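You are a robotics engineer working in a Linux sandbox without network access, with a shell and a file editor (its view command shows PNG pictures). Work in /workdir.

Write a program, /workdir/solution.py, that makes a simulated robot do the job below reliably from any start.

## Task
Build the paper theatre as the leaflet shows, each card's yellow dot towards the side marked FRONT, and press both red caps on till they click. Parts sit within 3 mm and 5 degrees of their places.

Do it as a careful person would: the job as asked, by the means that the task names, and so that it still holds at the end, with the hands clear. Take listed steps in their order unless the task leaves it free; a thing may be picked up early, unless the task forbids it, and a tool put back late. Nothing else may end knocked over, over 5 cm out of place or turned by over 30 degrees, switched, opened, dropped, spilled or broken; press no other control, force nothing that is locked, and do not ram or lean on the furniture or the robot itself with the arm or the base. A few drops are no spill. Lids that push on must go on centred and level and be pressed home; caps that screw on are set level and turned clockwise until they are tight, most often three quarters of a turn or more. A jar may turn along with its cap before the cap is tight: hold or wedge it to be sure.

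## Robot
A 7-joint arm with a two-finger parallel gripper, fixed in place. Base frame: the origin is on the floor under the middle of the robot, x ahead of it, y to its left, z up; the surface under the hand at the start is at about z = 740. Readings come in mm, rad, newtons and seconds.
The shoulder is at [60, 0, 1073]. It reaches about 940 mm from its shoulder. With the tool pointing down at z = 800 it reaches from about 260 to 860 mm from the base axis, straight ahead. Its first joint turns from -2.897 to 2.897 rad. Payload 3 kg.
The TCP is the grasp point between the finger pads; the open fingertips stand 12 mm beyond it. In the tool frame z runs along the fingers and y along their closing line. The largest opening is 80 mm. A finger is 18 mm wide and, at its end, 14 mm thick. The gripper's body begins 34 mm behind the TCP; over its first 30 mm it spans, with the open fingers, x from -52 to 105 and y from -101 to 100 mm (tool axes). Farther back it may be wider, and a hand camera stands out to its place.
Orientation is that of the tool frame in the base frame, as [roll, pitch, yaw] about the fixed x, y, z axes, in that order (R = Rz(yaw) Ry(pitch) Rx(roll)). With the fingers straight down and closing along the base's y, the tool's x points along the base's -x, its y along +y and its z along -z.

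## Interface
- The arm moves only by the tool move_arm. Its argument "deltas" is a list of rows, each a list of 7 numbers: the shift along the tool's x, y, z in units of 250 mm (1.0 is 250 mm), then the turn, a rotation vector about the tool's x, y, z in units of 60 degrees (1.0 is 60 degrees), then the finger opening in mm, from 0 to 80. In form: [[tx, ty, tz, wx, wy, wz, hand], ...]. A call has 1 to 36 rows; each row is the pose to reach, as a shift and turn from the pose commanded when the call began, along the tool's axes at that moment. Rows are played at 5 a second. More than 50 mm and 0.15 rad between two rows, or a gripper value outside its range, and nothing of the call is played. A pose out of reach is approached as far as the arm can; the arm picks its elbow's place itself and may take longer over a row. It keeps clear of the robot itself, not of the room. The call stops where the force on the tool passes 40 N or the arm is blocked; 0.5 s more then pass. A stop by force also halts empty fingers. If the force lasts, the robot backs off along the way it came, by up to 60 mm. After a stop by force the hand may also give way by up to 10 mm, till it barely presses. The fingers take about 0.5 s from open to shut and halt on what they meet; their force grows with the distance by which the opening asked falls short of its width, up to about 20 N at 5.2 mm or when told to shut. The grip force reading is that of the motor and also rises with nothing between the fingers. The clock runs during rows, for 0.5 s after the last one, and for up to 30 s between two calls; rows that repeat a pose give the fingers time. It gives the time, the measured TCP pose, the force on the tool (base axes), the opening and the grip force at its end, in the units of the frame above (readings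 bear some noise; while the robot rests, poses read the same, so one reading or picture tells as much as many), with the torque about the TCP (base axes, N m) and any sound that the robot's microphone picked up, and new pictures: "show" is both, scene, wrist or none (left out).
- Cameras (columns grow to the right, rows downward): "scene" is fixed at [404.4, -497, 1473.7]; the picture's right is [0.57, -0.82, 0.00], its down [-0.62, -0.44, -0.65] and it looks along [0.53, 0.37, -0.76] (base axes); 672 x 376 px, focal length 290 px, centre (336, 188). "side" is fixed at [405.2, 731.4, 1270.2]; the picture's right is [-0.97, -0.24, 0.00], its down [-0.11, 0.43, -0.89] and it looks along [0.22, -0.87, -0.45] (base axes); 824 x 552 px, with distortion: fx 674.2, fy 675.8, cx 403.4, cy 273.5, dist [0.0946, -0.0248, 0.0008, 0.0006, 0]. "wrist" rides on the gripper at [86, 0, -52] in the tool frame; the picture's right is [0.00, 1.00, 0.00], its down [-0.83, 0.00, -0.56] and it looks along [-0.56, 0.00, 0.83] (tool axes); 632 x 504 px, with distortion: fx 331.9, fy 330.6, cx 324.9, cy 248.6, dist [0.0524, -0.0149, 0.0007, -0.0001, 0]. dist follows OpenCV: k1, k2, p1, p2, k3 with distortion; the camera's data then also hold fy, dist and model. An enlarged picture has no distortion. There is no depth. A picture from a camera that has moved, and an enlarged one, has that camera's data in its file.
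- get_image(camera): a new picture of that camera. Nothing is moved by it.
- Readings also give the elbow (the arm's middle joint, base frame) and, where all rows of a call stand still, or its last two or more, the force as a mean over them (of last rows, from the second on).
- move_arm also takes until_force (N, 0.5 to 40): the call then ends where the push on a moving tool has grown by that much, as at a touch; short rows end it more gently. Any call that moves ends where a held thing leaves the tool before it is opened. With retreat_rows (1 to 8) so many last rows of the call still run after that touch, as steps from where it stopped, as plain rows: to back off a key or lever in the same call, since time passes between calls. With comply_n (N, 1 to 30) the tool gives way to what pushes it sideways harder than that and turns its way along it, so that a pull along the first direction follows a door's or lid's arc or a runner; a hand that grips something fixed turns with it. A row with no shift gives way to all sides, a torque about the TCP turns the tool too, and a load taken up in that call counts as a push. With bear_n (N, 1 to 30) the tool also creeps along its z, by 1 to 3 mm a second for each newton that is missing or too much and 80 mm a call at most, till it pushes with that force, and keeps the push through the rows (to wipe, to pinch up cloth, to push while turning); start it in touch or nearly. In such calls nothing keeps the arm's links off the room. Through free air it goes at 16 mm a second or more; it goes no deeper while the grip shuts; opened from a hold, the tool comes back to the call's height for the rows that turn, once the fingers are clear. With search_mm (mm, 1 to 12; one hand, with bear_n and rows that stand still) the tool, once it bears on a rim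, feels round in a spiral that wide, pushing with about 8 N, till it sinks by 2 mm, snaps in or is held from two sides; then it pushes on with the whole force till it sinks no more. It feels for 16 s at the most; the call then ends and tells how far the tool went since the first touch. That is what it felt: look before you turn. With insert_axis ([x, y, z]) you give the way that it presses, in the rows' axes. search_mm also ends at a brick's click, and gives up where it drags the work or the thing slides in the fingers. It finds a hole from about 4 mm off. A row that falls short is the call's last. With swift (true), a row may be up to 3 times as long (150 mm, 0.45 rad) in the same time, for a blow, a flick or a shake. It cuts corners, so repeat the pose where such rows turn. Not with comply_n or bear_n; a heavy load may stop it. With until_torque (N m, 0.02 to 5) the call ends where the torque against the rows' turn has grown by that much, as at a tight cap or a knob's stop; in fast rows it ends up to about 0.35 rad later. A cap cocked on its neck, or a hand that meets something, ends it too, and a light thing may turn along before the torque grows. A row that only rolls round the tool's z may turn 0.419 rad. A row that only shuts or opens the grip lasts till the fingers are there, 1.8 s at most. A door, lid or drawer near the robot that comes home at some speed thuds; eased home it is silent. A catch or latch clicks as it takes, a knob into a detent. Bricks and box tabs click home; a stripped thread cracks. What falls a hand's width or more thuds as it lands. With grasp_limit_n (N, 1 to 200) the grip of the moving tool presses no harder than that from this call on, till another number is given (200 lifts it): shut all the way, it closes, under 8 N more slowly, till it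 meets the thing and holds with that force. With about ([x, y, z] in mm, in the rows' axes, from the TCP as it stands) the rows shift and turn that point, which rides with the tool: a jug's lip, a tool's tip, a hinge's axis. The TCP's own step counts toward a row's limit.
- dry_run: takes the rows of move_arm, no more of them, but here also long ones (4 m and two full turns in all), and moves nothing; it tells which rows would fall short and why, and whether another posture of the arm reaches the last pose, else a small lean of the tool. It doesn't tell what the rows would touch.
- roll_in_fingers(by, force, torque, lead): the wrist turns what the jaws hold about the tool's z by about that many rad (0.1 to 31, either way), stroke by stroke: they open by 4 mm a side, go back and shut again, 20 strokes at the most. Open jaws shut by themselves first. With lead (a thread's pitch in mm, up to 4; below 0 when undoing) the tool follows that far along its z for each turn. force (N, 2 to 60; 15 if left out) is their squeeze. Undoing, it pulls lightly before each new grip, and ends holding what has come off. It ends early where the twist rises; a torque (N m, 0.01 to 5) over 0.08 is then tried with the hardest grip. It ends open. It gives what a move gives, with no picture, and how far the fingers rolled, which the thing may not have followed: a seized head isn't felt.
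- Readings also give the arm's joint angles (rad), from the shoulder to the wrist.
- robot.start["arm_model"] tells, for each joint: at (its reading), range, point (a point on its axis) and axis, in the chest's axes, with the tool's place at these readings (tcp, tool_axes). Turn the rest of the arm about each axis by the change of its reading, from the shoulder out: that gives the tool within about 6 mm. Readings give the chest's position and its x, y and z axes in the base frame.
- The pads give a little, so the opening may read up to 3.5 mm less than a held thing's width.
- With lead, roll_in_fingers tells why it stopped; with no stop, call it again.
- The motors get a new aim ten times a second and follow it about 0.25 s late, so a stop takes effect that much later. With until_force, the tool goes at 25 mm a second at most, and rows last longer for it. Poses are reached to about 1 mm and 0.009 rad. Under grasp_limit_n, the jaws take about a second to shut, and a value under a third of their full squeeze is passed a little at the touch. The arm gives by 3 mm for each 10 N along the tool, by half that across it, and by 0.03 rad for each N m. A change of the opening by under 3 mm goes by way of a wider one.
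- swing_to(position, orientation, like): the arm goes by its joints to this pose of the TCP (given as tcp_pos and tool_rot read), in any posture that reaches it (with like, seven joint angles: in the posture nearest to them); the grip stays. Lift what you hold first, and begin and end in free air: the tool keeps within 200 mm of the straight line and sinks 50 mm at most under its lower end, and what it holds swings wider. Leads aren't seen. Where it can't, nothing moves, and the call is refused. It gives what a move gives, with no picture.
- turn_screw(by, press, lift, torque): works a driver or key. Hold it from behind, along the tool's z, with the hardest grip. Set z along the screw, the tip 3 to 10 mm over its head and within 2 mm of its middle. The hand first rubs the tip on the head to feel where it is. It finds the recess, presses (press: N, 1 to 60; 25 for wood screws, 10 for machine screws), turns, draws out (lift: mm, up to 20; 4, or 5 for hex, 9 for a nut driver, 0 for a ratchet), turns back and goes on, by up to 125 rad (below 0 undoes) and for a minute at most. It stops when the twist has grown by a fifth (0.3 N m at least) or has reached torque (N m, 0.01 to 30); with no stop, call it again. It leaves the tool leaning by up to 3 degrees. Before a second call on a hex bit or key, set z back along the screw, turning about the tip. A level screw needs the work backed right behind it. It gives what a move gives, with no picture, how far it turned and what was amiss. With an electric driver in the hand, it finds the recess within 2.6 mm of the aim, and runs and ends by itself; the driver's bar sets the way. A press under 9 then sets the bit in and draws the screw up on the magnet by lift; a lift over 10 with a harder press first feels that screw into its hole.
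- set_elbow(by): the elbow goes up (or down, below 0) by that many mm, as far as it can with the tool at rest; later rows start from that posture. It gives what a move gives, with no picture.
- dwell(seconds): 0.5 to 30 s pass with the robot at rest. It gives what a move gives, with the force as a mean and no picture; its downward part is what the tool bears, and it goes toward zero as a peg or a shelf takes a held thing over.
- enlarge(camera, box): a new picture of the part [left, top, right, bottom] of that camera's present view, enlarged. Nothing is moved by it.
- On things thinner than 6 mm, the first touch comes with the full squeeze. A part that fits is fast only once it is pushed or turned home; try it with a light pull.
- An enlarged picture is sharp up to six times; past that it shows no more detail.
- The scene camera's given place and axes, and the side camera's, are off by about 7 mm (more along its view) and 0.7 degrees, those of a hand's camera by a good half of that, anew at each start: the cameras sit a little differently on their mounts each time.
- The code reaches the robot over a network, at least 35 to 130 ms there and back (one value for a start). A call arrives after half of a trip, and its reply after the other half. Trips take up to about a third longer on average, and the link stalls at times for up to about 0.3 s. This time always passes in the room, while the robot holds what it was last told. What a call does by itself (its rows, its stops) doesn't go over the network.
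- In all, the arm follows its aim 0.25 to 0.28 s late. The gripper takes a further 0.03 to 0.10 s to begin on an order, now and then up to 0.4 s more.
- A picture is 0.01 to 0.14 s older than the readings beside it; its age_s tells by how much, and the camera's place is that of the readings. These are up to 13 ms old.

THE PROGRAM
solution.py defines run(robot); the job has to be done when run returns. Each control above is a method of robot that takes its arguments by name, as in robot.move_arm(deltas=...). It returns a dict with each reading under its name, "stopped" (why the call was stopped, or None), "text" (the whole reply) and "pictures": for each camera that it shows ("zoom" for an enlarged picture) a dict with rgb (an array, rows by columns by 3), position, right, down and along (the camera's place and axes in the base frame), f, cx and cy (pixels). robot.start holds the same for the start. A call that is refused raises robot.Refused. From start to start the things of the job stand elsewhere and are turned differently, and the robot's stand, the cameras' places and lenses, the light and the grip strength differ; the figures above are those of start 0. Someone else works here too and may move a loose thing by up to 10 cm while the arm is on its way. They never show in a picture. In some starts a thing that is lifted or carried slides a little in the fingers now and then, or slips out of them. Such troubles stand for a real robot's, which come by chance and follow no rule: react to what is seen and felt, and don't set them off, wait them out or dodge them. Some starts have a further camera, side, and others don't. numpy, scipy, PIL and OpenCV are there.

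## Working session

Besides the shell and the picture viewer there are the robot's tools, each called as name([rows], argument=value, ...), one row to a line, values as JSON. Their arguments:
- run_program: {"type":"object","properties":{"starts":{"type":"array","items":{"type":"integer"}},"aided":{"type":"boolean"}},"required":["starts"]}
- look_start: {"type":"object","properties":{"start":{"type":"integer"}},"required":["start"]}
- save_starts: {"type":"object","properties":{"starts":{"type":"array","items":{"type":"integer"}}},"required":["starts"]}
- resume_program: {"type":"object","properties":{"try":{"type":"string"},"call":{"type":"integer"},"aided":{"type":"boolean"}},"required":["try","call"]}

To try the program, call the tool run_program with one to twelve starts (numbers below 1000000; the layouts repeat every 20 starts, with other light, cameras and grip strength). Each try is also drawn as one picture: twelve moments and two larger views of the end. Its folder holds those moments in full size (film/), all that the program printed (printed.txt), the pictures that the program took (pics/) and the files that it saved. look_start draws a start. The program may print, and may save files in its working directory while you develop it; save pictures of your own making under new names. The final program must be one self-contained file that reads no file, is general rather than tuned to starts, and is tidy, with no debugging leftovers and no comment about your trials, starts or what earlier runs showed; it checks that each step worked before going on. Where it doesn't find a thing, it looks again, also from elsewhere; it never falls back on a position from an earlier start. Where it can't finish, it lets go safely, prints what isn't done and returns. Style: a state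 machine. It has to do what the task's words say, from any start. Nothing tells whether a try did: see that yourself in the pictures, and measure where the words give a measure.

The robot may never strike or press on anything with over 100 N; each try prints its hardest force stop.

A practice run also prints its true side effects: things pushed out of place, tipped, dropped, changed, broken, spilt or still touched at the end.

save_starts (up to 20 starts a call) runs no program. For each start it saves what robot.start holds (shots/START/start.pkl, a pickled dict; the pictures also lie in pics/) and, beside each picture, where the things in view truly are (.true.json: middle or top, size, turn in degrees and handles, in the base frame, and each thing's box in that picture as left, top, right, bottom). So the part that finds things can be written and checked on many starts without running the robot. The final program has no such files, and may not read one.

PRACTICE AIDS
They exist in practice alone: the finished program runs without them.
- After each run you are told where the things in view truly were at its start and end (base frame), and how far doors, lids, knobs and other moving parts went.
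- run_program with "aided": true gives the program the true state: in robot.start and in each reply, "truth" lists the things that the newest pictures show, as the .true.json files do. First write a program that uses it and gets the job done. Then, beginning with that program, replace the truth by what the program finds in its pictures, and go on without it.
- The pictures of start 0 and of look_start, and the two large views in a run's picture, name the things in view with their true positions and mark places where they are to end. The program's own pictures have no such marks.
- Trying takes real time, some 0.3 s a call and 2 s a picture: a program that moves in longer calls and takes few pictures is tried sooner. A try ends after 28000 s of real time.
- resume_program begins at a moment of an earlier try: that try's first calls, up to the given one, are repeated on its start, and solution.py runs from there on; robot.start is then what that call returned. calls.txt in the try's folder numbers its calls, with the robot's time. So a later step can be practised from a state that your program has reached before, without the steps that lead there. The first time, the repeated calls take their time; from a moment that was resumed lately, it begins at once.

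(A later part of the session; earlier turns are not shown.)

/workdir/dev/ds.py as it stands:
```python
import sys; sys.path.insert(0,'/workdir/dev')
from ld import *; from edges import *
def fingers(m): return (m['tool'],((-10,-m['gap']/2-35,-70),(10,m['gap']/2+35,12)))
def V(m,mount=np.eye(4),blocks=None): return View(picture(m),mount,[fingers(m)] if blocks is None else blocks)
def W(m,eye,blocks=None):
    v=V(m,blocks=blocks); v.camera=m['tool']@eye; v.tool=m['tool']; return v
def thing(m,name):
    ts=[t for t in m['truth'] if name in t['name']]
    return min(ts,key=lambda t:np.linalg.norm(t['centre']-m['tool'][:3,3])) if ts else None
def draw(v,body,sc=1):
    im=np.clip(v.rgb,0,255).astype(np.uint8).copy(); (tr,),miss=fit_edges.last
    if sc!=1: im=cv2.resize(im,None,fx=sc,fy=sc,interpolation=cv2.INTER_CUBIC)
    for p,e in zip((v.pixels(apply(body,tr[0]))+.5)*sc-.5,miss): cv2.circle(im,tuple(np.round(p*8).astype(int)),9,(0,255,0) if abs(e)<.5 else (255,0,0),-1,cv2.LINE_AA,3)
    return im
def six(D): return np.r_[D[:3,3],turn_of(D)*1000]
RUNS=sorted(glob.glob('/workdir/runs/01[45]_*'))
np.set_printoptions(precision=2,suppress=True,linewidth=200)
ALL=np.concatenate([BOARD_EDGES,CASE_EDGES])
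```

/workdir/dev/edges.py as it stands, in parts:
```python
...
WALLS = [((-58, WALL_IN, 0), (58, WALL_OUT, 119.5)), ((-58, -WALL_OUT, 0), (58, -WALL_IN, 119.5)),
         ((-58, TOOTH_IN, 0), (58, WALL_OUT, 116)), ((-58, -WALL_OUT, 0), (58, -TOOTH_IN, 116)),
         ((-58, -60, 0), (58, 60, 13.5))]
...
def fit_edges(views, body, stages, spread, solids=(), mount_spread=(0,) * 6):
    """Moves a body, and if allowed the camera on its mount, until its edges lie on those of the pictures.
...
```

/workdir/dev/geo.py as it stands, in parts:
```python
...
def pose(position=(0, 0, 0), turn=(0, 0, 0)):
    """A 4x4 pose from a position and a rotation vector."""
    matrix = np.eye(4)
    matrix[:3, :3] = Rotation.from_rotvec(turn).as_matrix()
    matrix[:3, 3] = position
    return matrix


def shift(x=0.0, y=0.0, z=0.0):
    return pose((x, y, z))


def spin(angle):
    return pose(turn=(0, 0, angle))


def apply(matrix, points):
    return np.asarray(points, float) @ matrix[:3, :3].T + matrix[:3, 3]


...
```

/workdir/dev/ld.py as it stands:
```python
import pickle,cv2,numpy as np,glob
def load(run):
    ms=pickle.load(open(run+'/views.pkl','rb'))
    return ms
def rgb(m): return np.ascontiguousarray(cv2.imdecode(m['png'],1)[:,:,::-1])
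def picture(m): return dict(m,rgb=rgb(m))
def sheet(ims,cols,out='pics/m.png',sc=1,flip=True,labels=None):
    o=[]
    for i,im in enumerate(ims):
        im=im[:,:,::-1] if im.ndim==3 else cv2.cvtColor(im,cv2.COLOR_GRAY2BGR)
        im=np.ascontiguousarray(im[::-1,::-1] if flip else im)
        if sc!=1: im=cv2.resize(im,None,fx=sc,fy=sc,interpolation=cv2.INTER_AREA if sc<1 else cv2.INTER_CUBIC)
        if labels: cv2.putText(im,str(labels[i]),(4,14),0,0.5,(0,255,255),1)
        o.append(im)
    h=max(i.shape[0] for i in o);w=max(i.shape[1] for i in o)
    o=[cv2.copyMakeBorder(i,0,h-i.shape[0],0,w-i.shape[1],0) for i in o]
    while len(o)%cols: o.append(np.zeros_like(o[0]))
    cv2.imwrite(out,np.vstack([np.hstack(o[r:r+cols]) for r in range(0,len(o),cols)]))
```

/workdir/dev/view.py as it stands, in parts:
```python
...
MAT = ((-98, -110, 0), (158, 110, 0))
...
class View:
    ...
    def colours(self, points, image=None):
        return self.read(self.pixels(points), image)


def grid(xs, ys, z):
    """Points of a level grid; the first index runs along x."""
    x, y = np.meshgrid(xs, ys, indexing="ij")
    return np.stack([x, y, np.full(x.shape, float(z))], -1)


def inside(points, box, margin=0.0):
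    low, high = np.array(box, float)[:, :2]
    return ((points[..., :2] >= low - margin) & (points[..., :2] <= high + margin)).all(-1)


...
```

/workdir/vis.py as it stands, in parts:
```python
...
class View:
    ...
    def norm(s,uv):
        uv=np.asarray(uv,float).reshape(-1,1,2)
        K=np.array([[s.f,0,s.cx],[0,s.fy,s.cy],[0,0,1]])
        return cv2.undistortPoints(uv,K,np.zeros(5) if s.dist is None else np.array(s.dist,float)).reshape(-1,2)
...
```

View /workdir/pics/m.png

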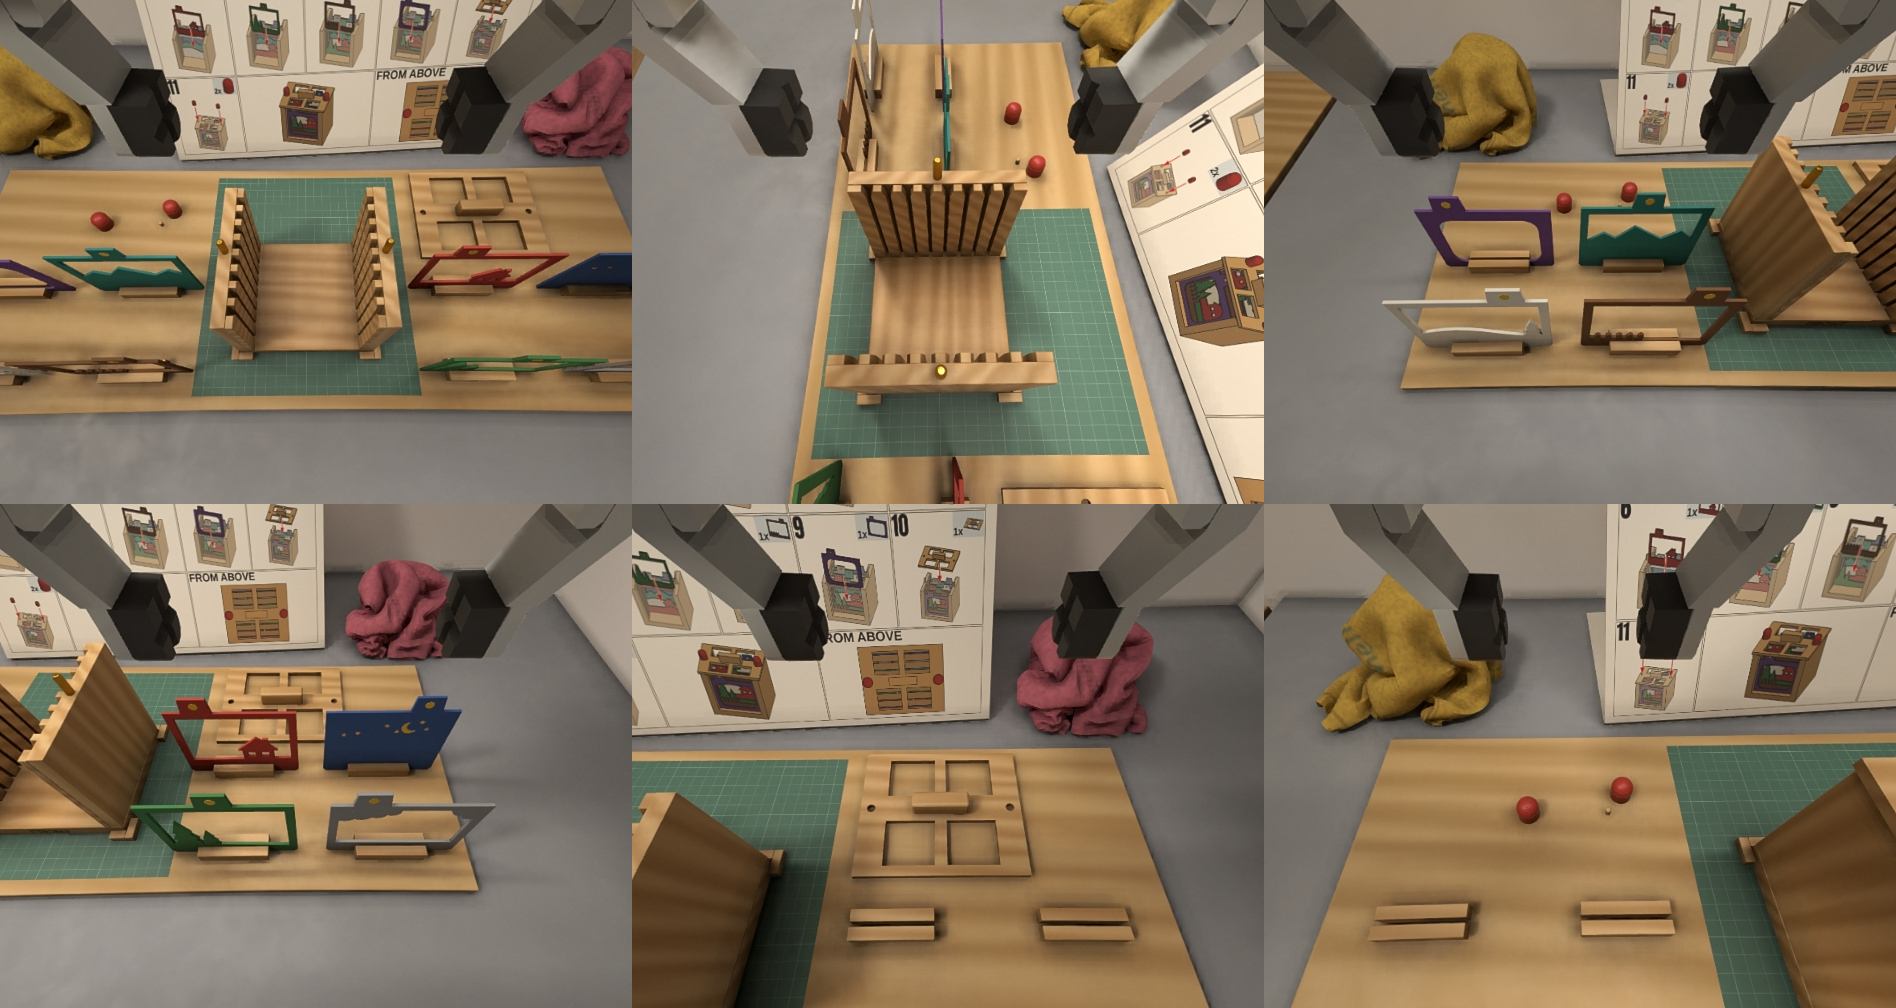

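```bash
cd /workdir/dev; cat > t_cards.py <<'E'
from ds import *
cal=pickle.load(open('cal.pkl','rb'))
H={'night':(10,-300),'cottage':(10,-165),'mountain':(10,165),'window':(10,300),'cloud':(-75,-300),'fir':(-75,-165),'fence':(-75,165),'snow':(-75,300)}
T=dict([('night',-27),('cloud',27),('mountain',0),('snow',-27),('cottage',27),('fir',0),('fence',-27),('window',27)])
ims=[];cols={k:[] for k in H}; dots={k:[] for k in H}
for run in RUNS:
    ms=load(run); B,eye=cal[run]
    vs=[W(ms[i],eye) for i in (3,5)]
    for k,(u,v0) in H.items():
        v=vs[0 if v0>0 else 1]
        F,_,s=fit_edges([v],B,[(ALL,3),(ALL,1.5),(ALL,1)],(5,5,3,.004,.004,.01),WALLS)
        wood=np.nanmedian(v.colours(apply(F,grid(np.arange(-100,160,10),np.sign(v0)*np.arange(120,360,10),0))).reshape(-1,3),0)
        Z,Y=np.meshgrid(np.arange(112,-5,-.5),np.arange(65,-65,-.5),indexing='ij'); P=np.stack([u-1+0*Y,v0+Y,Z],-1)
        im=np.nan_to_num(v.colours(apply(F,P),v.rgb)).astype(np.uint8)
        if run in (RUNS[0],RUNS[6],RUNS[9]): ims.append(im)
        P=np.array([(u-1,v0+y,84.5) for y in range(-50,51,4)])
        cols[k].append(np.nanmedian(v.colours(apply(F,P)),0)-wood)
        dots[k].append(v.colours(apply(F,[(u-1,v0+T[k],96)]))[0]-wood)
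for k in H: print(k,np.median(cols[k],0),np.std(cols[k],0),np.std(np.array(cols[k])-np.mean(cols[k],1)[:,None],0),'dot',np.median(dots[k],0),np.std(dots[k],0))
sheet(ims,8,'/workdir/pics/m.png',flip=False,sc=.9)
E
python t_cards.py
```

```text
night [-1.52 -1.01 -0.26] [0.03 0.02 0.01] [0.02 0.01 0.01] dot [-0.27 -0.33 -1.17] [0.02 0.01 0.08]
cottage [-0.55 -1.33 -1.23] [0.02 0.02 0.04] [0.02 0.01 0.02] dot [-0.27 -0.32 -1.23] [0.03 0.02 0.07]
mountain [-1.68 -0.81 -0.59] [0.04 0.03 0.03] [0.03 0.01 0.02] dot [-0.36 -0.43 -1.32] [0.03 0.03 0.06]
window [-0.58 -0.76  0.09] [0.04 0.05 0.03] [0.   0.01 0.01] dot [-0.71 -0.86 -0.5 ] [0.05 0.06 0.06]
cloud [-0.78 -0.6  -0.31] [0.02 0.02 0.02] [0.01 0.   0.01] dot [-0.32 -0.34 -1.04] [0.02 0.02 0.07]
fir [-1.42 -0.71 -0.92] [0.03 0.02 0.05] [0.03 0.01 0.03] dot [-0.3  -0.31 -1.06] [0.02 0.01 0.07]
fence [-0.95 -1.14 -1.25] [0.02 0.02 0.05] [0.02 0.01 0.03] dot [-0.36 -0.4  -1.16] [0.04 0.04 0.07]
snow [-0.27 -0.13  0.11] [0.02 0.02 0.02] [0.01 0.   0.01] dot [-0.33 -0.35 -1.09] [0.01 0.02 0.1 ]
```

View /workdir/pics/m.png

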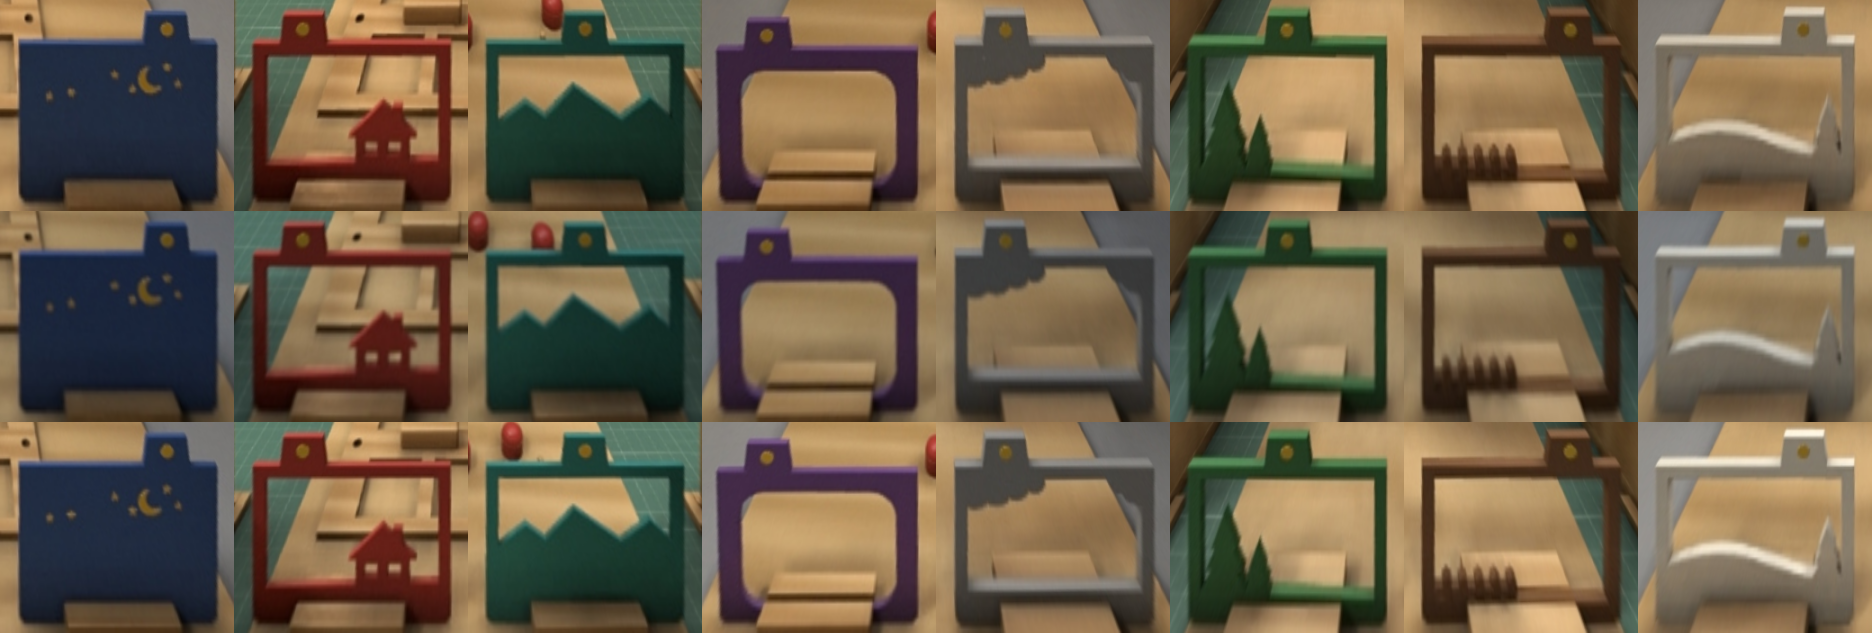

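```bash
cd /workdir/dev; cat > t_v.py <<'E'
from ds import *
ms=load(RUNS[1]); print(RUNS[1])
ims=[];lab=[]
for st in ('pre','hov'):
  for k in ('night','cloud','mountain','snow','cottage','fir','fence','window'):
    m=[m for m in ms if m['tag']==k+'_'+st][0]; c=int(m['cx'])
    ims.append(rgb(m)[:,c-75:c+75]); lab.append(k+st)
sheet(ims,8,'/workdir/pics/m.png',sc=1.5,labels=lab)
E
python t_v.py
```

```text
/workdir/runs/014_start2
```

View /workdir/pics/m.png

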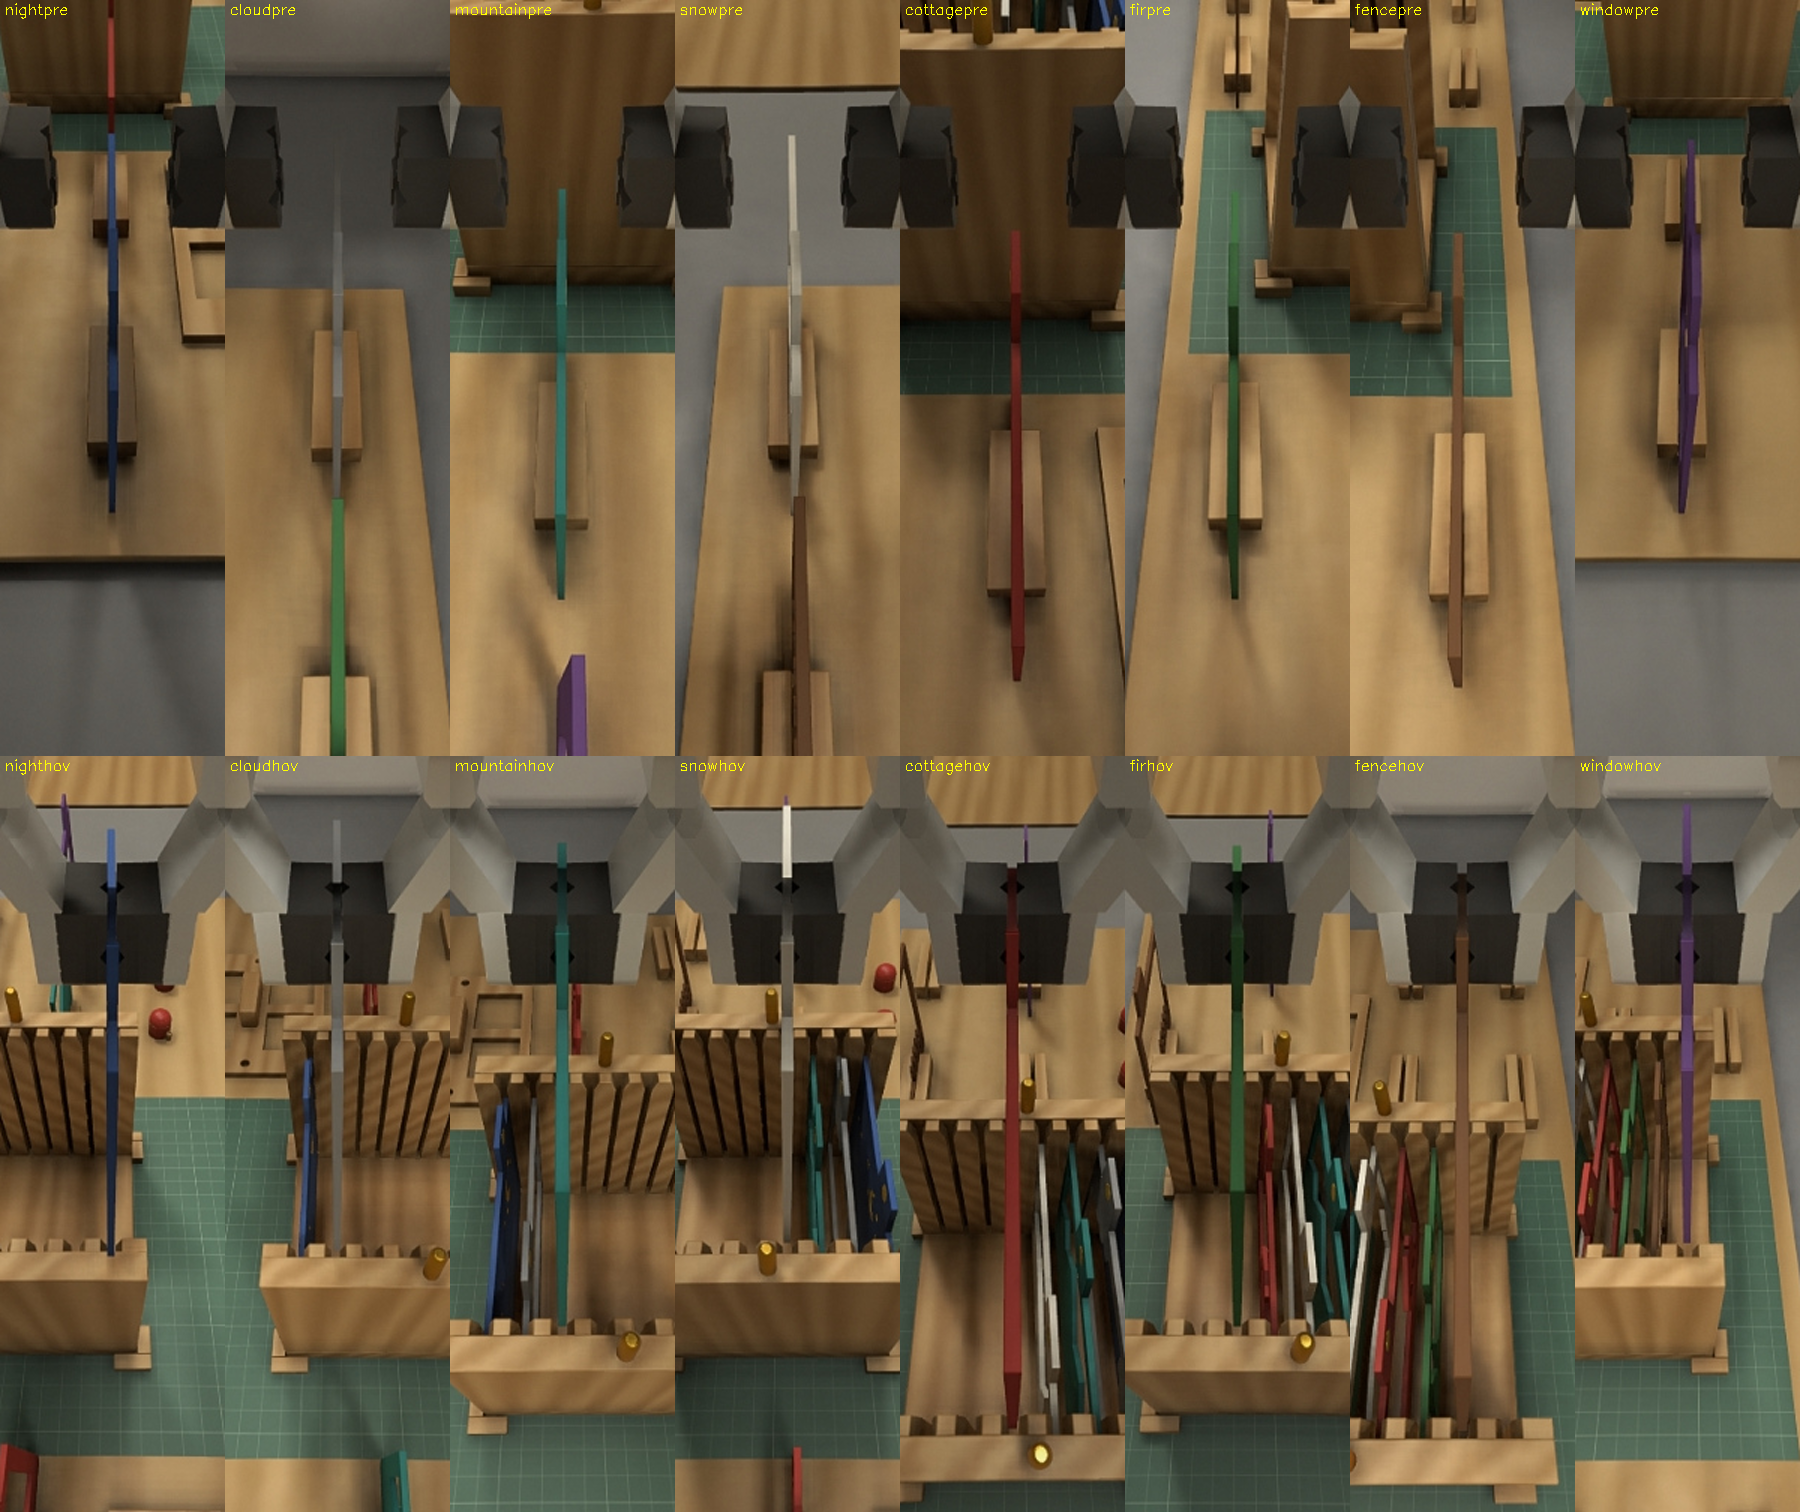

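```bash
cd /workdir/dev; cat > cards.py <<'E'
from edges import *
from collections import namedtuple

Card = namedtuple("Card", "name tab colour")
CARDS = [Card("night sky", -27, (-1.52, -1.01, -0.26)), Card("cloud", 27, (-0.78, -0.60, -0.31)),
         Card("mountain", 0, (-1.68, -0.81, -0.59)), Card("snow hill", -27, (-0.27, -0.13, 0.11)),
         Card("cottage", 27, (-0.55, -1.33, -1.23)), Card("fir tree", 0, (-1.42, -0.71, -0.92)),
         Card("fence", -27, (-0.95, -1.14, -1.25)), Card("window", 27, (-1.00, -1.35, -0.45))]
DOT = (-0.31, -0.34, -1.15)


def likeness(colours, colour, hue=0.15, shade=0.5):
    """1 for the given colour, falling off quickly with hue and slowly with brightness."""
    miss = colours - np.float32(colour)
    light = miss.mean(-1, keepdims=True)
    return np.exp(-0.5 * (((miss - light) ** 2).sum(-1) / hue ** 2 + (light[..., 0] / shade) ** 2))


def wood_colour(view, board):
    places = grid(np.arange(-100, 170, 10), np.arange(-360, 370, 10), 0)
    colours = view.colours(apply(board, places[~inside(places, MAT)]))
    colours = colours[np.isfinite(colours[:, 0])]
    return np.median(colours[colours[:, 0] >= np.median(colours[:, 0])], 0)


def find_card(view, board, card, wood):
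    """Pose of a standing card that shows its dot to the camera, or None."""
    own, dot = (likeness(view.image - wood, colour) for colour in (card.colour, DOT))
    eye = apply(inv(board), view.camera[:3, 3])
    rows, columns = np.nonzero((dot > 0.3) & (cv2.dilate(own, np.ones((13, 13))) > 0.5))
    ...
E
cat > t_cards.py <<'E'
from ds import *
from cards import *
cal=pickle.load(open('cal.pkl','rb'))
H={'night':(10,-300),'cottage':(10,-165),'mountain':(10,165),'window':(13,300),'cloud':(-75,-300),'fir':(-75,-165),'fence':(-75,165),'snow':(-75,300)}
T=dict([('night',-27),('cloud',27),('mountain',0),('snow',-27),('cottage',27),('fir',0),('fence',-27),('window',27)])
ims=[];cols={k:[] for k in H}; dots={k:[] for k in H}
for run in RUNS:
    ms=load(run); B,eye=cal[run]
    vs=[W(ms[i],eye) for i in (3,5)]
    for k,(u,v0) in H.items():
        v=vs[0 if v0>0 else 1]
        F,_,s=fit_edges([v],B,[(ALL,3),(ALL,1.5),(ALL,1)],(5,5,3,.004,.004,.01),WALLS)
        wood=wood_colour(v,F)
        P=np.array([(u-1,v0+y,84.5) for y in range(-50,51,4)])
        cols[k].append(np.nanmedian(v.colours(apply(F,P)),0)-wood)
        dots[k].append(v.colours(apply(F,[(u-1,v0+T[k],96)]))[0]-wood)
    ws=[wood_colour(W(m,eye),B) for m in ms if m['tag'][-3:] in('pre','hov','ook') and m['cx']>300 and abs(m['f']-ms[0]['f'])<1]
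    print(run[-8:],wood,np.median(ws,0)-wood,np.std(ws,0),np.std(ws-np.mean(ws,1)[:,None],0))
for k in H: print(k,np.median(cols[k],0),np.std(cols[k],0),np.std(np.array(cols[k])-np.mean(cols[k],1)[:,None],0),'dot',np.median(dots[k],0),np.std(dots[k],0))
E
python t_cards.py
```

```text
4_start1 [5.19 4.97 4.56] [0.01 0.02 0.02] [0.09 0.09 0.1 ] [0.01 0.01 0.01]
4_start2 [5.2  4.99 4.58] [-0.1  -0.1  -0.11] [0.09 0.09 0.1 ] [0.01 0.   0.01]
4_start4 [5.23 5.02 4.62] [-0.08 -0.09 -0.1 ] [0.07 0.08 0.08] [0.01 0.01 0.01]
_start10 [5.17 5.03 4.73] [-0.06 -0.07 -0.07] [0.09 0.1  0.09] [0.01 0.01 0.01]
_start11 [5.21 5.03 4.64] [-0.13 -0.12 -0.12] [0.09 0.1  0.11] [0.02 0.01 0.02]
_start12 [5.16 4.87 4.43] [-0.16 -0.17 -0.17] [0.08 0.09 0.09] [0.01 0.01 0.01]
_start14 [5.09 4.93 4.59] [0.03 0.03 0.03] [0.09 0.09 0.09] [0.01 0.01 0.01]
_start17 [5.33 5.16 4.78] [-0.07 -0.07 -0.07] [0.08 0.09 0.09] [0.02 0.01 0.01]
_start19 [5.36 5.16 4.77] [-0.09 -0.1  -0.08] [0.09 0.09 0.09] [0.01 0.01 0.01]
5_start3 [5.3  5.1  4.73] [-0.07 -0.08 -0.08] [0.08 0.09 0.09] [0.01 0.01 0.01]
5_start5 [5.35 5.13 4.75] [-0.13 -0.13 -0.14] [0.11 0.12 0.12] [0.01 0.01 0.02]
5_start6 [5.1  4.89 4.5 ] [-0.09 -0.1  -0.09] [0.11 0.11 0.11] [0.01 0.01 0.02]
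5_start7 [5.13 4.94 4.54] [-0.07 -0.08 -0.06] [0.1  0.11 0.12] [0.02 0.01 0.02]
5_start8 [5.19 4.91 4.47] [-0.   -0.01 -0.02] [0.09 0.1  0.1 ] [0.01 0.01 0.01]
5_start9 [5.22 5.04 4.66] [-0.14 -0.15 -0.16] [0.09 0.1  0.1 ] [0.01 0.01 0.01]
night [-1.66 -1.17 -0.41] [0.03 0.02 0.01] [0.02 0.01 0.01] dot [-0.42 -0.49 -1.33] [0.02 0.02 0.08]
cottage [-0.7  -1.5  -1.39] [0.01 0.02 0.04] [0.02 0.01 0.02] dot [-0.43 -0.48 -1.39] [0.03 0.02 0.07]
mountain [-1.77 -0.9  -0.67] [0.04 0.02 0.03] [0.03 0.01 0.02] dot [-0.45 -0.52 -1.41] [0.03 0.02 0.06]
window [-0.15 -0.19  0.11] [0.02 0.03 0.02] [0.01 0.01 0.01] dot [-0.93 -1.19 -0.22] [0.06 0.09 0.06]
cloud [-0.93 -0.77 -0.46] [0.02 0.02 0.02] [0.01 0.   0.01] dot [-0.47 -0.5  -1.2 ] [0.02 0.02 0.07]
fir [-1.57 -0.87 -1.07] [0.03 0.02 0.05] [0.03 0.01 0.03] dot [-0.44 -0.47 -1.21] [0.02 0.01 0.07]
fence [-1.04 -1.23 -1.34] [0.02 0.02 0.05] [0.02 0.01 0.03] dot [-0.45 -0.49 -1.25] [0.04 0.04 0.07]
snow [-0.36 -0.22  0.02] [0.02 0.02 0.02] [0.01 0.   0.01] dot [-0.41 -0.44 -1.18] [0.01 0.02 0.1 ]
```

```bash
cd /workdir/dev; cat > cards.py <<'E'
from edges import *
from collections import namedtuple

Card = namedtuple("Card", "name tab colour")
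CARDS = [Card("night sky", -27, (-1.64, -1.15, -0.39)), Card("cloud", 27, (-0.91, -0.75, -0.44)),
         Card("mountain", 0, (-1.77, -0.90, -0.67)), Card("snow hill", -27, (-0.36, -0.22, 0.02)),
         Card("cottage", 27, (-0.68, -1.48, -1.37)), Card("fir tree", 0, (-1.55, -0.85, -1.05)),
         Card("fence", -27, (-1.04, -1.23, -1.34)), Card("window", 27, (-1.10, -1.45, -0.55))]
YELLOW = (-0.44, -0.48, -1.28)
CARD_HALF, CARD_TOP, TAB_TOP, DOT_HEIGHT = 55.0, 88.0, 104.0, 96.0


def likeness(colours, colour, hue=0.15, shade=0.5):
    """1 for the given colour, falling off quickly with hue and slowly with brightness."""
    miss = colours - np.float32(colour)
    light = miss.mean(-1, keepdims=True)
    return np.nan_to_num(np.exp(-0.5 * (((miss - light) ** 2).sum(-1) / hue ** 2 + (light[..., 0] / shade) ** 2)))


def wood_colour(view, board):
    places = grid(np.arange(-100, 170, 10), np.arange(-360, 370, 10), 0)
    colours = view.colours(apply(board, places[~inside(places, MAT)]))
    colours = colours[np.isfinite(colours[:, 0])]
    return np.median(colours[colours[:, 0] >= np.median(colours[:, 0])], 0)


def find_card(view, board, wood, card):
    """Pose on the board of a standing card that shows its dot to the camera, or None."""
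    places = grid(np.arange(-110, 170.0), np.arange(-370, 370.0), DOT_HEIGHT)
    yellow = likeness(view.colours(apply(board, places)) - wood, YELLOW, 0.25)
    dots = places[yellow > 0.4]
    if not len(dots):
        return None
    facing = np.sign(dots[:, 0] - apply(inv(board), view.camera[:3, 3])[0])
    tab = [(card.tab + v, z) for v in (-7, 7) for z in (91, 96, 101)] + [(card.tab, 90), (card.tab, 102)]
    bars = [(v, 84.5) for v in range(-50, 51, 10)] + [(v, z) for v in (-51.5, 51.5) for z in (30, 50, 70)]
    beside = [(card.tab + v, 98) for v in (-24, -18, 18, 24)] + [(v, 82) for v in (-61, 61)]

    def share(spots):
        offsets = np.array([(0, v - card.tab, z - DOT_HEIGHT) for v, z in spots])
        points = dots[:, None] + offsets * np.stack([facing, facing, facing ** 2], 1)[:, None]
        return likeness(view.colours(apply(board, points)) - wood, card.colour).mean(1)

    scores = np.minimum(share(tab), share(bars)) - 0.5 * share(beside)
    best = scores.argmax()
    find_card.score = scores[best]
    if scores[best] < 0.3:
        return None
    weights = yellow * (np.linalg.norm(places - dots[best], axis=2) < 6)
    u, v, _ = (places * weights[..., None]).sum((0, 1)) / weights.sum()
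    return shift(u, v) @ spin(0 if facing[best] > 0 else np.pi) @ shift(1, -card.tab)
E
cat > t_cards.py <<'E'
from ds import *
from cards import *
import time
cal=pickle.load(open('cal.pkl','rb'))
H={'night':(10,-300),'cottage':(10,-165),'mountain':(10,165),'window':(6.7,300),'cloud':(-75,-300),'fir':(-75,-165),'fence':(-75,165),'snow':(-75,300)}
R={c.name:[] for c in CARDS}; other={c.name:[] for c in CARDS}; wc=[]
for run in RUNS:
    ms=load(run); B,eye=cal[run]
    vs=[W(ms[i],eye) for i in (3,5)]
    Fs=[fit_edges([v],B,[(ALL,3),(ALL,1.5),(ALL,1)],(5,5,3,.004,.004,.01),WALLS)[0] for v in vs]
    wood=wood_colour(vs[0],Fs[0]); t0=time.time()
    wc.append(np.nanmedian(vs[0].colours(apply(Fs[0],[(5.8,300+y,84.5) for y in range(-50,51,4)])),0)-wood)
    for c in CARDS:
        h=H[c.name.split()[0]]; i=0 if h[1]>0 else 1
        C=find_card(vs[i],Fs[i],wood,c); R[c.name].append([find_card.score,*((C[:2,3]-h) if C is not None else (99,99))])
        C=find_card(vs[1-i],Fs[1-i],wood,c); other[c.name].append(find_card.score)
print(time.time()-t0,np.median(wc,0))
for k in R: print(k,np.min(R[k],0),np.median(R[k],0),np.max(R[k],0),'other',np.max(other[k]).round(2))
E
python t_cards.py
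```

```text
0.592099666595459 [-1.03 -1.23 -0.38]
night sky [ 0.84 -0.07 -0.73] [ 0.94  0.01 -0.61] [ 0.97  0.11 -0.44] other 0.02
cloud [ 0.84 -0.41 -0.49] [ 0.88 -0.3  -0.31] [ 0.91 -0.24 -0.22] other 0.32
mountain [ 0.76 -0.03 -0.01] [0.84 0.01 0.08] [0.9  0.13 0.2 ] other 0.03
snow hill [ 0.82 -0.35  0.27] [ 0.84 -0.19  0.34] [ 0.85 -0.05  0.49] other 0.21
cottage [ 0.72 -0.19 -0.23] [ 0.89  0.04 -0.02] [0.93 0.16 0.14] other 0.01
fir tree [ 0.73 -0.33 -0.15] [ 0.87 -0.22 -0.01] [ 0.92 -0.14  0.07] other 0.07
fence [ 0.66 -0.22 -0.26] [ 0.73 -0.02  0.61] [0.79 0.11 0.79] other 0.21
window [ 0.65 -0.25  0.41] [ 0.71 -0.08  0.48] [0.76 0.03 0.62] other 0.01
```

```bash
cd /workdir/dev; sed -i 's/(-1.10, -1.45, -0.55)/(-1.03, -1.23, -0.38)/; s/scores\[best\] < 0.3:/scores[best] < 0.45:/' cards.py; cat >> cards.py <<'E'


def measure_card(view, guess, wood, card, drops, swings):
    """Pose of a card seen edge-on, near `guess`: it may have sunk by `drops` and swung about its tab by `swings`.

    The card's rim shows as a thin stripe; its corners show as steps of brightness along it.
    Returns the pose and how clear the stripe and its lower end are."""
    eye = apply(inv(guess), view.camera[:3, 3])[1:]
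    side = np.sign(eye[0] - card.tab)
    corners = np.array([(-side * CARD_HALF, CARD_TOP), (card.tab + side * 11, TAB_TOP), (card.tab + side * 13, CARD_TOP),
                        (side * CARD_HALF, CARD_TOP), (side * CARD_HALF, 3.5)])

    def bearing(points):
        return np.arctan2(side * (points[..., 0] - eye[0]), eye[1] - points[..., 1])

    known = bearing(corners)
    order = np.argsort(known)
    angles = np.arange(known.min() - 0.15, known.max() + 0.2, 0.002)
    ranges = 1 / np.interp(angles, known[order], 1 / np.linalg.norm(corners - eye, axis=1)[order])
    across = np.arange(-7, 7.1, 0.25)
    points = np.stack(np.broadcast_arrays(across[:, None], eye[0] + side * ranges * np.sin(angles),
                                          eye[1] - ranges * np.cos(angles)), -1)
    colours = view.colours(apply(guess, points))
    middle = cv2.blur(colours, (1, 5))[8:-8]
    apart = [np.linalg.norm(middle - flank, axis=2) for flank in (colours[:-16], colours[16:])]
    stripe = np.nan_to_num(np.tanh(np.minimum(*apart) / 0.3)) * likeness(middle - wood, card.colour, 0.25, 1.0)
    span = (angles > known[2]) & (angles < known[4] - 0.03)
    line = cv2.blur(stripe[:, span].mean(1), (1, 5)).argmax()
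    light = middle[line] @ LIGHT
    own = likeness(middle[line] - wood, card.colour, 0.15, 1.0)

    def rise(values, width):
        ticks = np.arange(-3 * width, 3 * width + 1)
        kernel = np.sign(ticks) * np.exp(-np.abs(ticks) / width)
        return np.nan_to_num(np.correlate(values, kernel / kernel.clip(0).sum(), "same"))

    step = np.tanh(rise(light, 2) / 0.15)
    end = rise(stripe[line], 5) + rise(own, 5)
    edge = np.tanh(np.linalg.norm([rise(channel, 2) for channel in middle[line].T], axis=0) / 0.3)
    cues = [0.5 * end.clip(0) * (0.5 + edge), 0.5 * step, 0.7 * step, -step, (-end).clip(0) * (0.5 + edge)]
    slide, drop, swing = np.meshgrid(np.arange(-3, 3.1, 0.25), drops, swings, indexing="ij")
    grip = np.array([card.tab, 102.0])
    score = -0.05 * slide ** 2
    for (v, z), cue in zip(corners - grip, cues):
        moved = np.stack([v * np.cos(swing) - z * np.sin(swing) + slide, v * np.sin(swing) + z * np.cos(swing) - drop], -1)
        score = score + np.interp(bearing(moved + grip), angles, cue)
    weights = np.exp((score - score.max()) / 0.05)
    slide, drop, swing = (np.average(values, weights=weights) for values in (slide, drop, swing))
    placed = shift(across[8 + line], card.tab + slide, grip[1] - drop) @ pose(turn=(swing, 0, 0)) @ shift(0, *-grip)
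    moved = apply(placed, np.c_[np.zeros(5), corners])[:, 1:]
    measure_card.debug = dict(x=(across[8 + line], slide, drop, np.degrees(swing)), score=score.max(), stripe=stripe[line, span].mean(), cues=cues, angles=angles,
                              at=bearing(moved), each=[np.interp(a, angles, c) for a, c in zip(bearing(moved), cues)], colours=colours)
    return guess @ placed, score.max()
E
cat > t_hold.py <<'E'
from ds import *
from cards import *
import time
cal=pickle.load(open('cal.pkl','rb'))
H={'night':(10,-300),'cottage':(10,-165),'mountain':(10,165),'window':(6.7,300),'cloud':(-75,-300),'fir':(-75,-165),'fence':(-75,165),'snow':(-75,300)}
out=[]
for run in RUNS:
    ms=load(run); B,eye=cal[run]; wood=wood_colour(W(ms[3],eye),B)
    for c in CARDS:
        k=c.name.split()[0]; M={m['tag'][len(k)+1:]:m for m in ms if m['tag'].startswith(k+'_')}
        if 'hov' not in M: continue
        v=W(M['pre'],eye); F=fit_edges([v],B,[(ALL,4),(ALL,2),(ALL,1)],(5,5,3,.004,.004,.01),WALLS)[0]
        C=F@shift(*H[k]); P,s=measure_card(v,C,wood,c,np.arange(-2,2.1,.5),rad(np.arange(-1,1.1,.25))); d=measure_card.debug
        out.append((run[-8:],k,'pre',d,None,0))
        G=inv(M['grip']['tool'])@C; side=np.sign(G[0,1]); 
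        x=apply(G,(0,c.tab,102)); R=G[:3,:3]; 
        n=np.array([0,np.sign(R[1,0]),0]); vv=R[:,1]*[1,0,1]; vv/=np.linalg.norm(vv); G=np.eye(4); G[:3,:3]=np.c_[n,vv,np.cross(n,vv)]; G=shift(x[0],0,x[2])@G@shift(0,-c.tab,-102)
        for st in ('grip','lift','hov'):
            m=M[st]; v=W(m,eye); P,s=measure_card(v,m['tool']@G,wood,c,np.arange(-2,12.1,.25),rad(np.arange(-10,10.1,.2)))
            t=thing(m,k); tr=None if t is None else (apply(inv(P),t['centre'])-[0,0,52],t['tilt'])
            out.append((run[-8:],k,st,measure_card.debug,tr,side*c.tab))
pickle.dump([o for o in out],open('/tmp/hold.pkl','wb'))
for c in CARDS:
    k=c.name.split()[0]
    for st in ('pre','grip','lift','hov'):
        o=[x for x in out if x[1]==k and x[2]==st and x[0][-2:] not in('t2','t3','t4','t7','t9','10','11','12')]
        X=np.array([x[3]['x'] for x in o]); print(k,st,np.median(X,0),np.std(X,0),'each',np.median([x[3]['each'] for x in o],0),'min sc %.2f stripe %.2f'%(min(x[3]['score'] for x in o),min(x[3]['stripe'] for x in o)))
E
python t_hold.py
```

```text
night pre [-0.25  0.69  1.17  0.67] [1.69 0.6  0.45 0.25] each [ 1.15 -0.17  0.45  0.72  1.11] min sc 0.00 stripe 0.00
night grip [-5. -0.  5. -0.] [0. 0. 0. 0.] each [0. 0. 0. 0. 0.] min sc 0.00 stripe 0.00
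night lift [-5. -0.  5. -0.] [0. 0. 0. 0.] each [0. 0. 0. 0. 0.] min sc 0.00 stripe 0.00
night hov [-5. -0.  5. -0.] [0. 0. 0. 0.] each [0. 0. 0. 0. 0.] min sc 0.00 stripe 0.00
cloud pre [-0.5   0.29 -1.28 -0.19] [0.13 0.28 0.43 0.24] each [0.02 0.03 0.28 0.84 0.24] min sc 1.19 stripe 0.61
cloud grip [-5. -0.  5. -0.] [0. 0. 0. 0.] each [0. 0. 0. 0. 0.] min sc 0.00 stripe 0.00
cloud lift [-5. -0.  5. -0.] [0. 0. 0. 0.] each [0. 0. 0. 0. 0.] min sc 0.00 stripe 0.00
cloud hov [-5. -0.  5. -0.] [0. 0. 0. 0.] each [0. 0. 0. 0. 0.] min sc 0.00 stripe 0.00
mountain pre [-0.25 -0.13  0.74 -0.45] [0.56 0.11 0.57 0.16] each [ 1.06 -0.08  0.48  0.88  1.21] min sc 1.69 stripe 0.67
mountain grip [-5. -0.  5. -0.] [0. 0. 0. 0.] each [0. 0. 0. 0. 0.] min sc 0.00 stripe 0.00
mountain lift [-5. -0.  5. -0.] [0. 0. 0. 0.] each [0. 0. 0. 0. 0.] min sc 0.00 stripe 0.00
mountain hov [-5. -0.  5. -0.] [0. 0. 0. 0.] each [0. 0. 0. 0. 0.] min sc 0.00 stripe 0.00
snow pre [-0.25  0.87 -0.31  0.62] [0.11 1.   1.14 0.29] each [ 0.55 -0.33  0.52  0.79  0.42] min sc 1.79 stripe 0.65
snow grip [-5. -0.  5. -0.] [0. 0. 0. 0.] each [0. 0. 0. 0. 0.] min sc 0.00 stripe 0.00
snow lift [-5. -0.  5. -0.] [0. 0. 0. 0.] each [0. 0. 0. 0. 0.] min sc 0.00 stripe 0.00
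snow hov [-5. -0.  5. -0.] [0. 0. 0. 0.] each [0. 0. 0. 0. 0.] min sc 0.00 stripe 0.00
cottage pre [ 0.25  0.01  1.34 -0.08] [0.51 0.11 0.71 0.1 ] each [ 0.08 -0.03  0.56  0.91  2.47] min sc 3.71 stripe 0.59
cottage grip [ 0.    0.07 -0.34 -0.19] [0.29 0.31 0.28 0.06] each [0.1  0.49 0.6  0.63 2.42] min sc 3.82 stripe 0.60
cottage lift [ 0.   -0.02 -0.33 -0.03] [0.29 0.27 0.29 0.11] each [0.04 0.43 0.66 0.88 2.16] min sc 3.95 stripe 0.69
cottage hov [ 0.   -0.27  0.92 -0.1 ] [0.44 0.48 3.91 0.22] each [ 0.01 -0.02  0.21  1.    2.09] min sc 3.42 stripe 0.59
fir pre [-0.25  0.28  1.55  0.36] [0.44 0.21 0.33 0.2 ] each [ 0.29 -0.19  0.63  0.87  1.19] min sc 2.65 stripe 0.88
fir grip [-5. -0.  5. -0.] [0. 0. 0. 0.] each [0. 0. 0. 0. 0.] min sc 0.00 stripe 0.00
fir lift [-5. -0.  5. -0.] [0. 0. 0. 0.] each [0. 0. 0. 0. 0.] min sc 0.00 stripe 0.00
fir hov [-5. -0.  5. -0.] [0. 0. 0. 0.] each [0. 0. 0. 0. 0.] min sc 0.00 stripe 0.00
fence pre [ 0.25  0.08 -1.28  0.09] [0.62 0.8  0.69 0.25] each [ 0.39 -0.22  0.39  0.88  2.03] min sc 1.67 stripe 0.53
fence grip [ 0.    0.24 -0.35 -0.01] [0.87 0.56 3.64 0.47] each [0.01 0.48 0.57 0.93 2.  ] min sc 1.93 stripe 0.53
fence lift [-0.25  0.23 -0.51  0.08] [0.29 0.29 0.31 0.15] each [0.   0.31 0.51 0.93 1.98] min sc 3.65 stripe 0.50
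fence hov [ 2.    0.05  7.76 -0.3 ] [2.14 1.51 1.77 1.5 ] each [0.01 0.5  0.07 0.79 2.02] min sc 2.82 stripe 0.41
window pre [0.75 0.2  0.   0.  ] [2.04 0.41 1.22 0.46] each [ 0.15 -0.01  0.21  0.19  0.  ] min sc 0.00 stripe 0.00
window grip [-5. -0.  5. -0.] [0. 0. 0. 0.] each [0. 0. 0. 0. 0.] min sc 0.00 stripe 0.00
window lift [-5. -0.  5. -0.] [0. 0. 0. 0.] each [0. 0. 0. 0. 0.] min sc 0.00 stripe 0.00
window hov [-5. -0.  5. -0.] [0. 0. 0. 0.] each [0. 0. 0. 0. 0.] min sc 0.00 stripe 0.00
```

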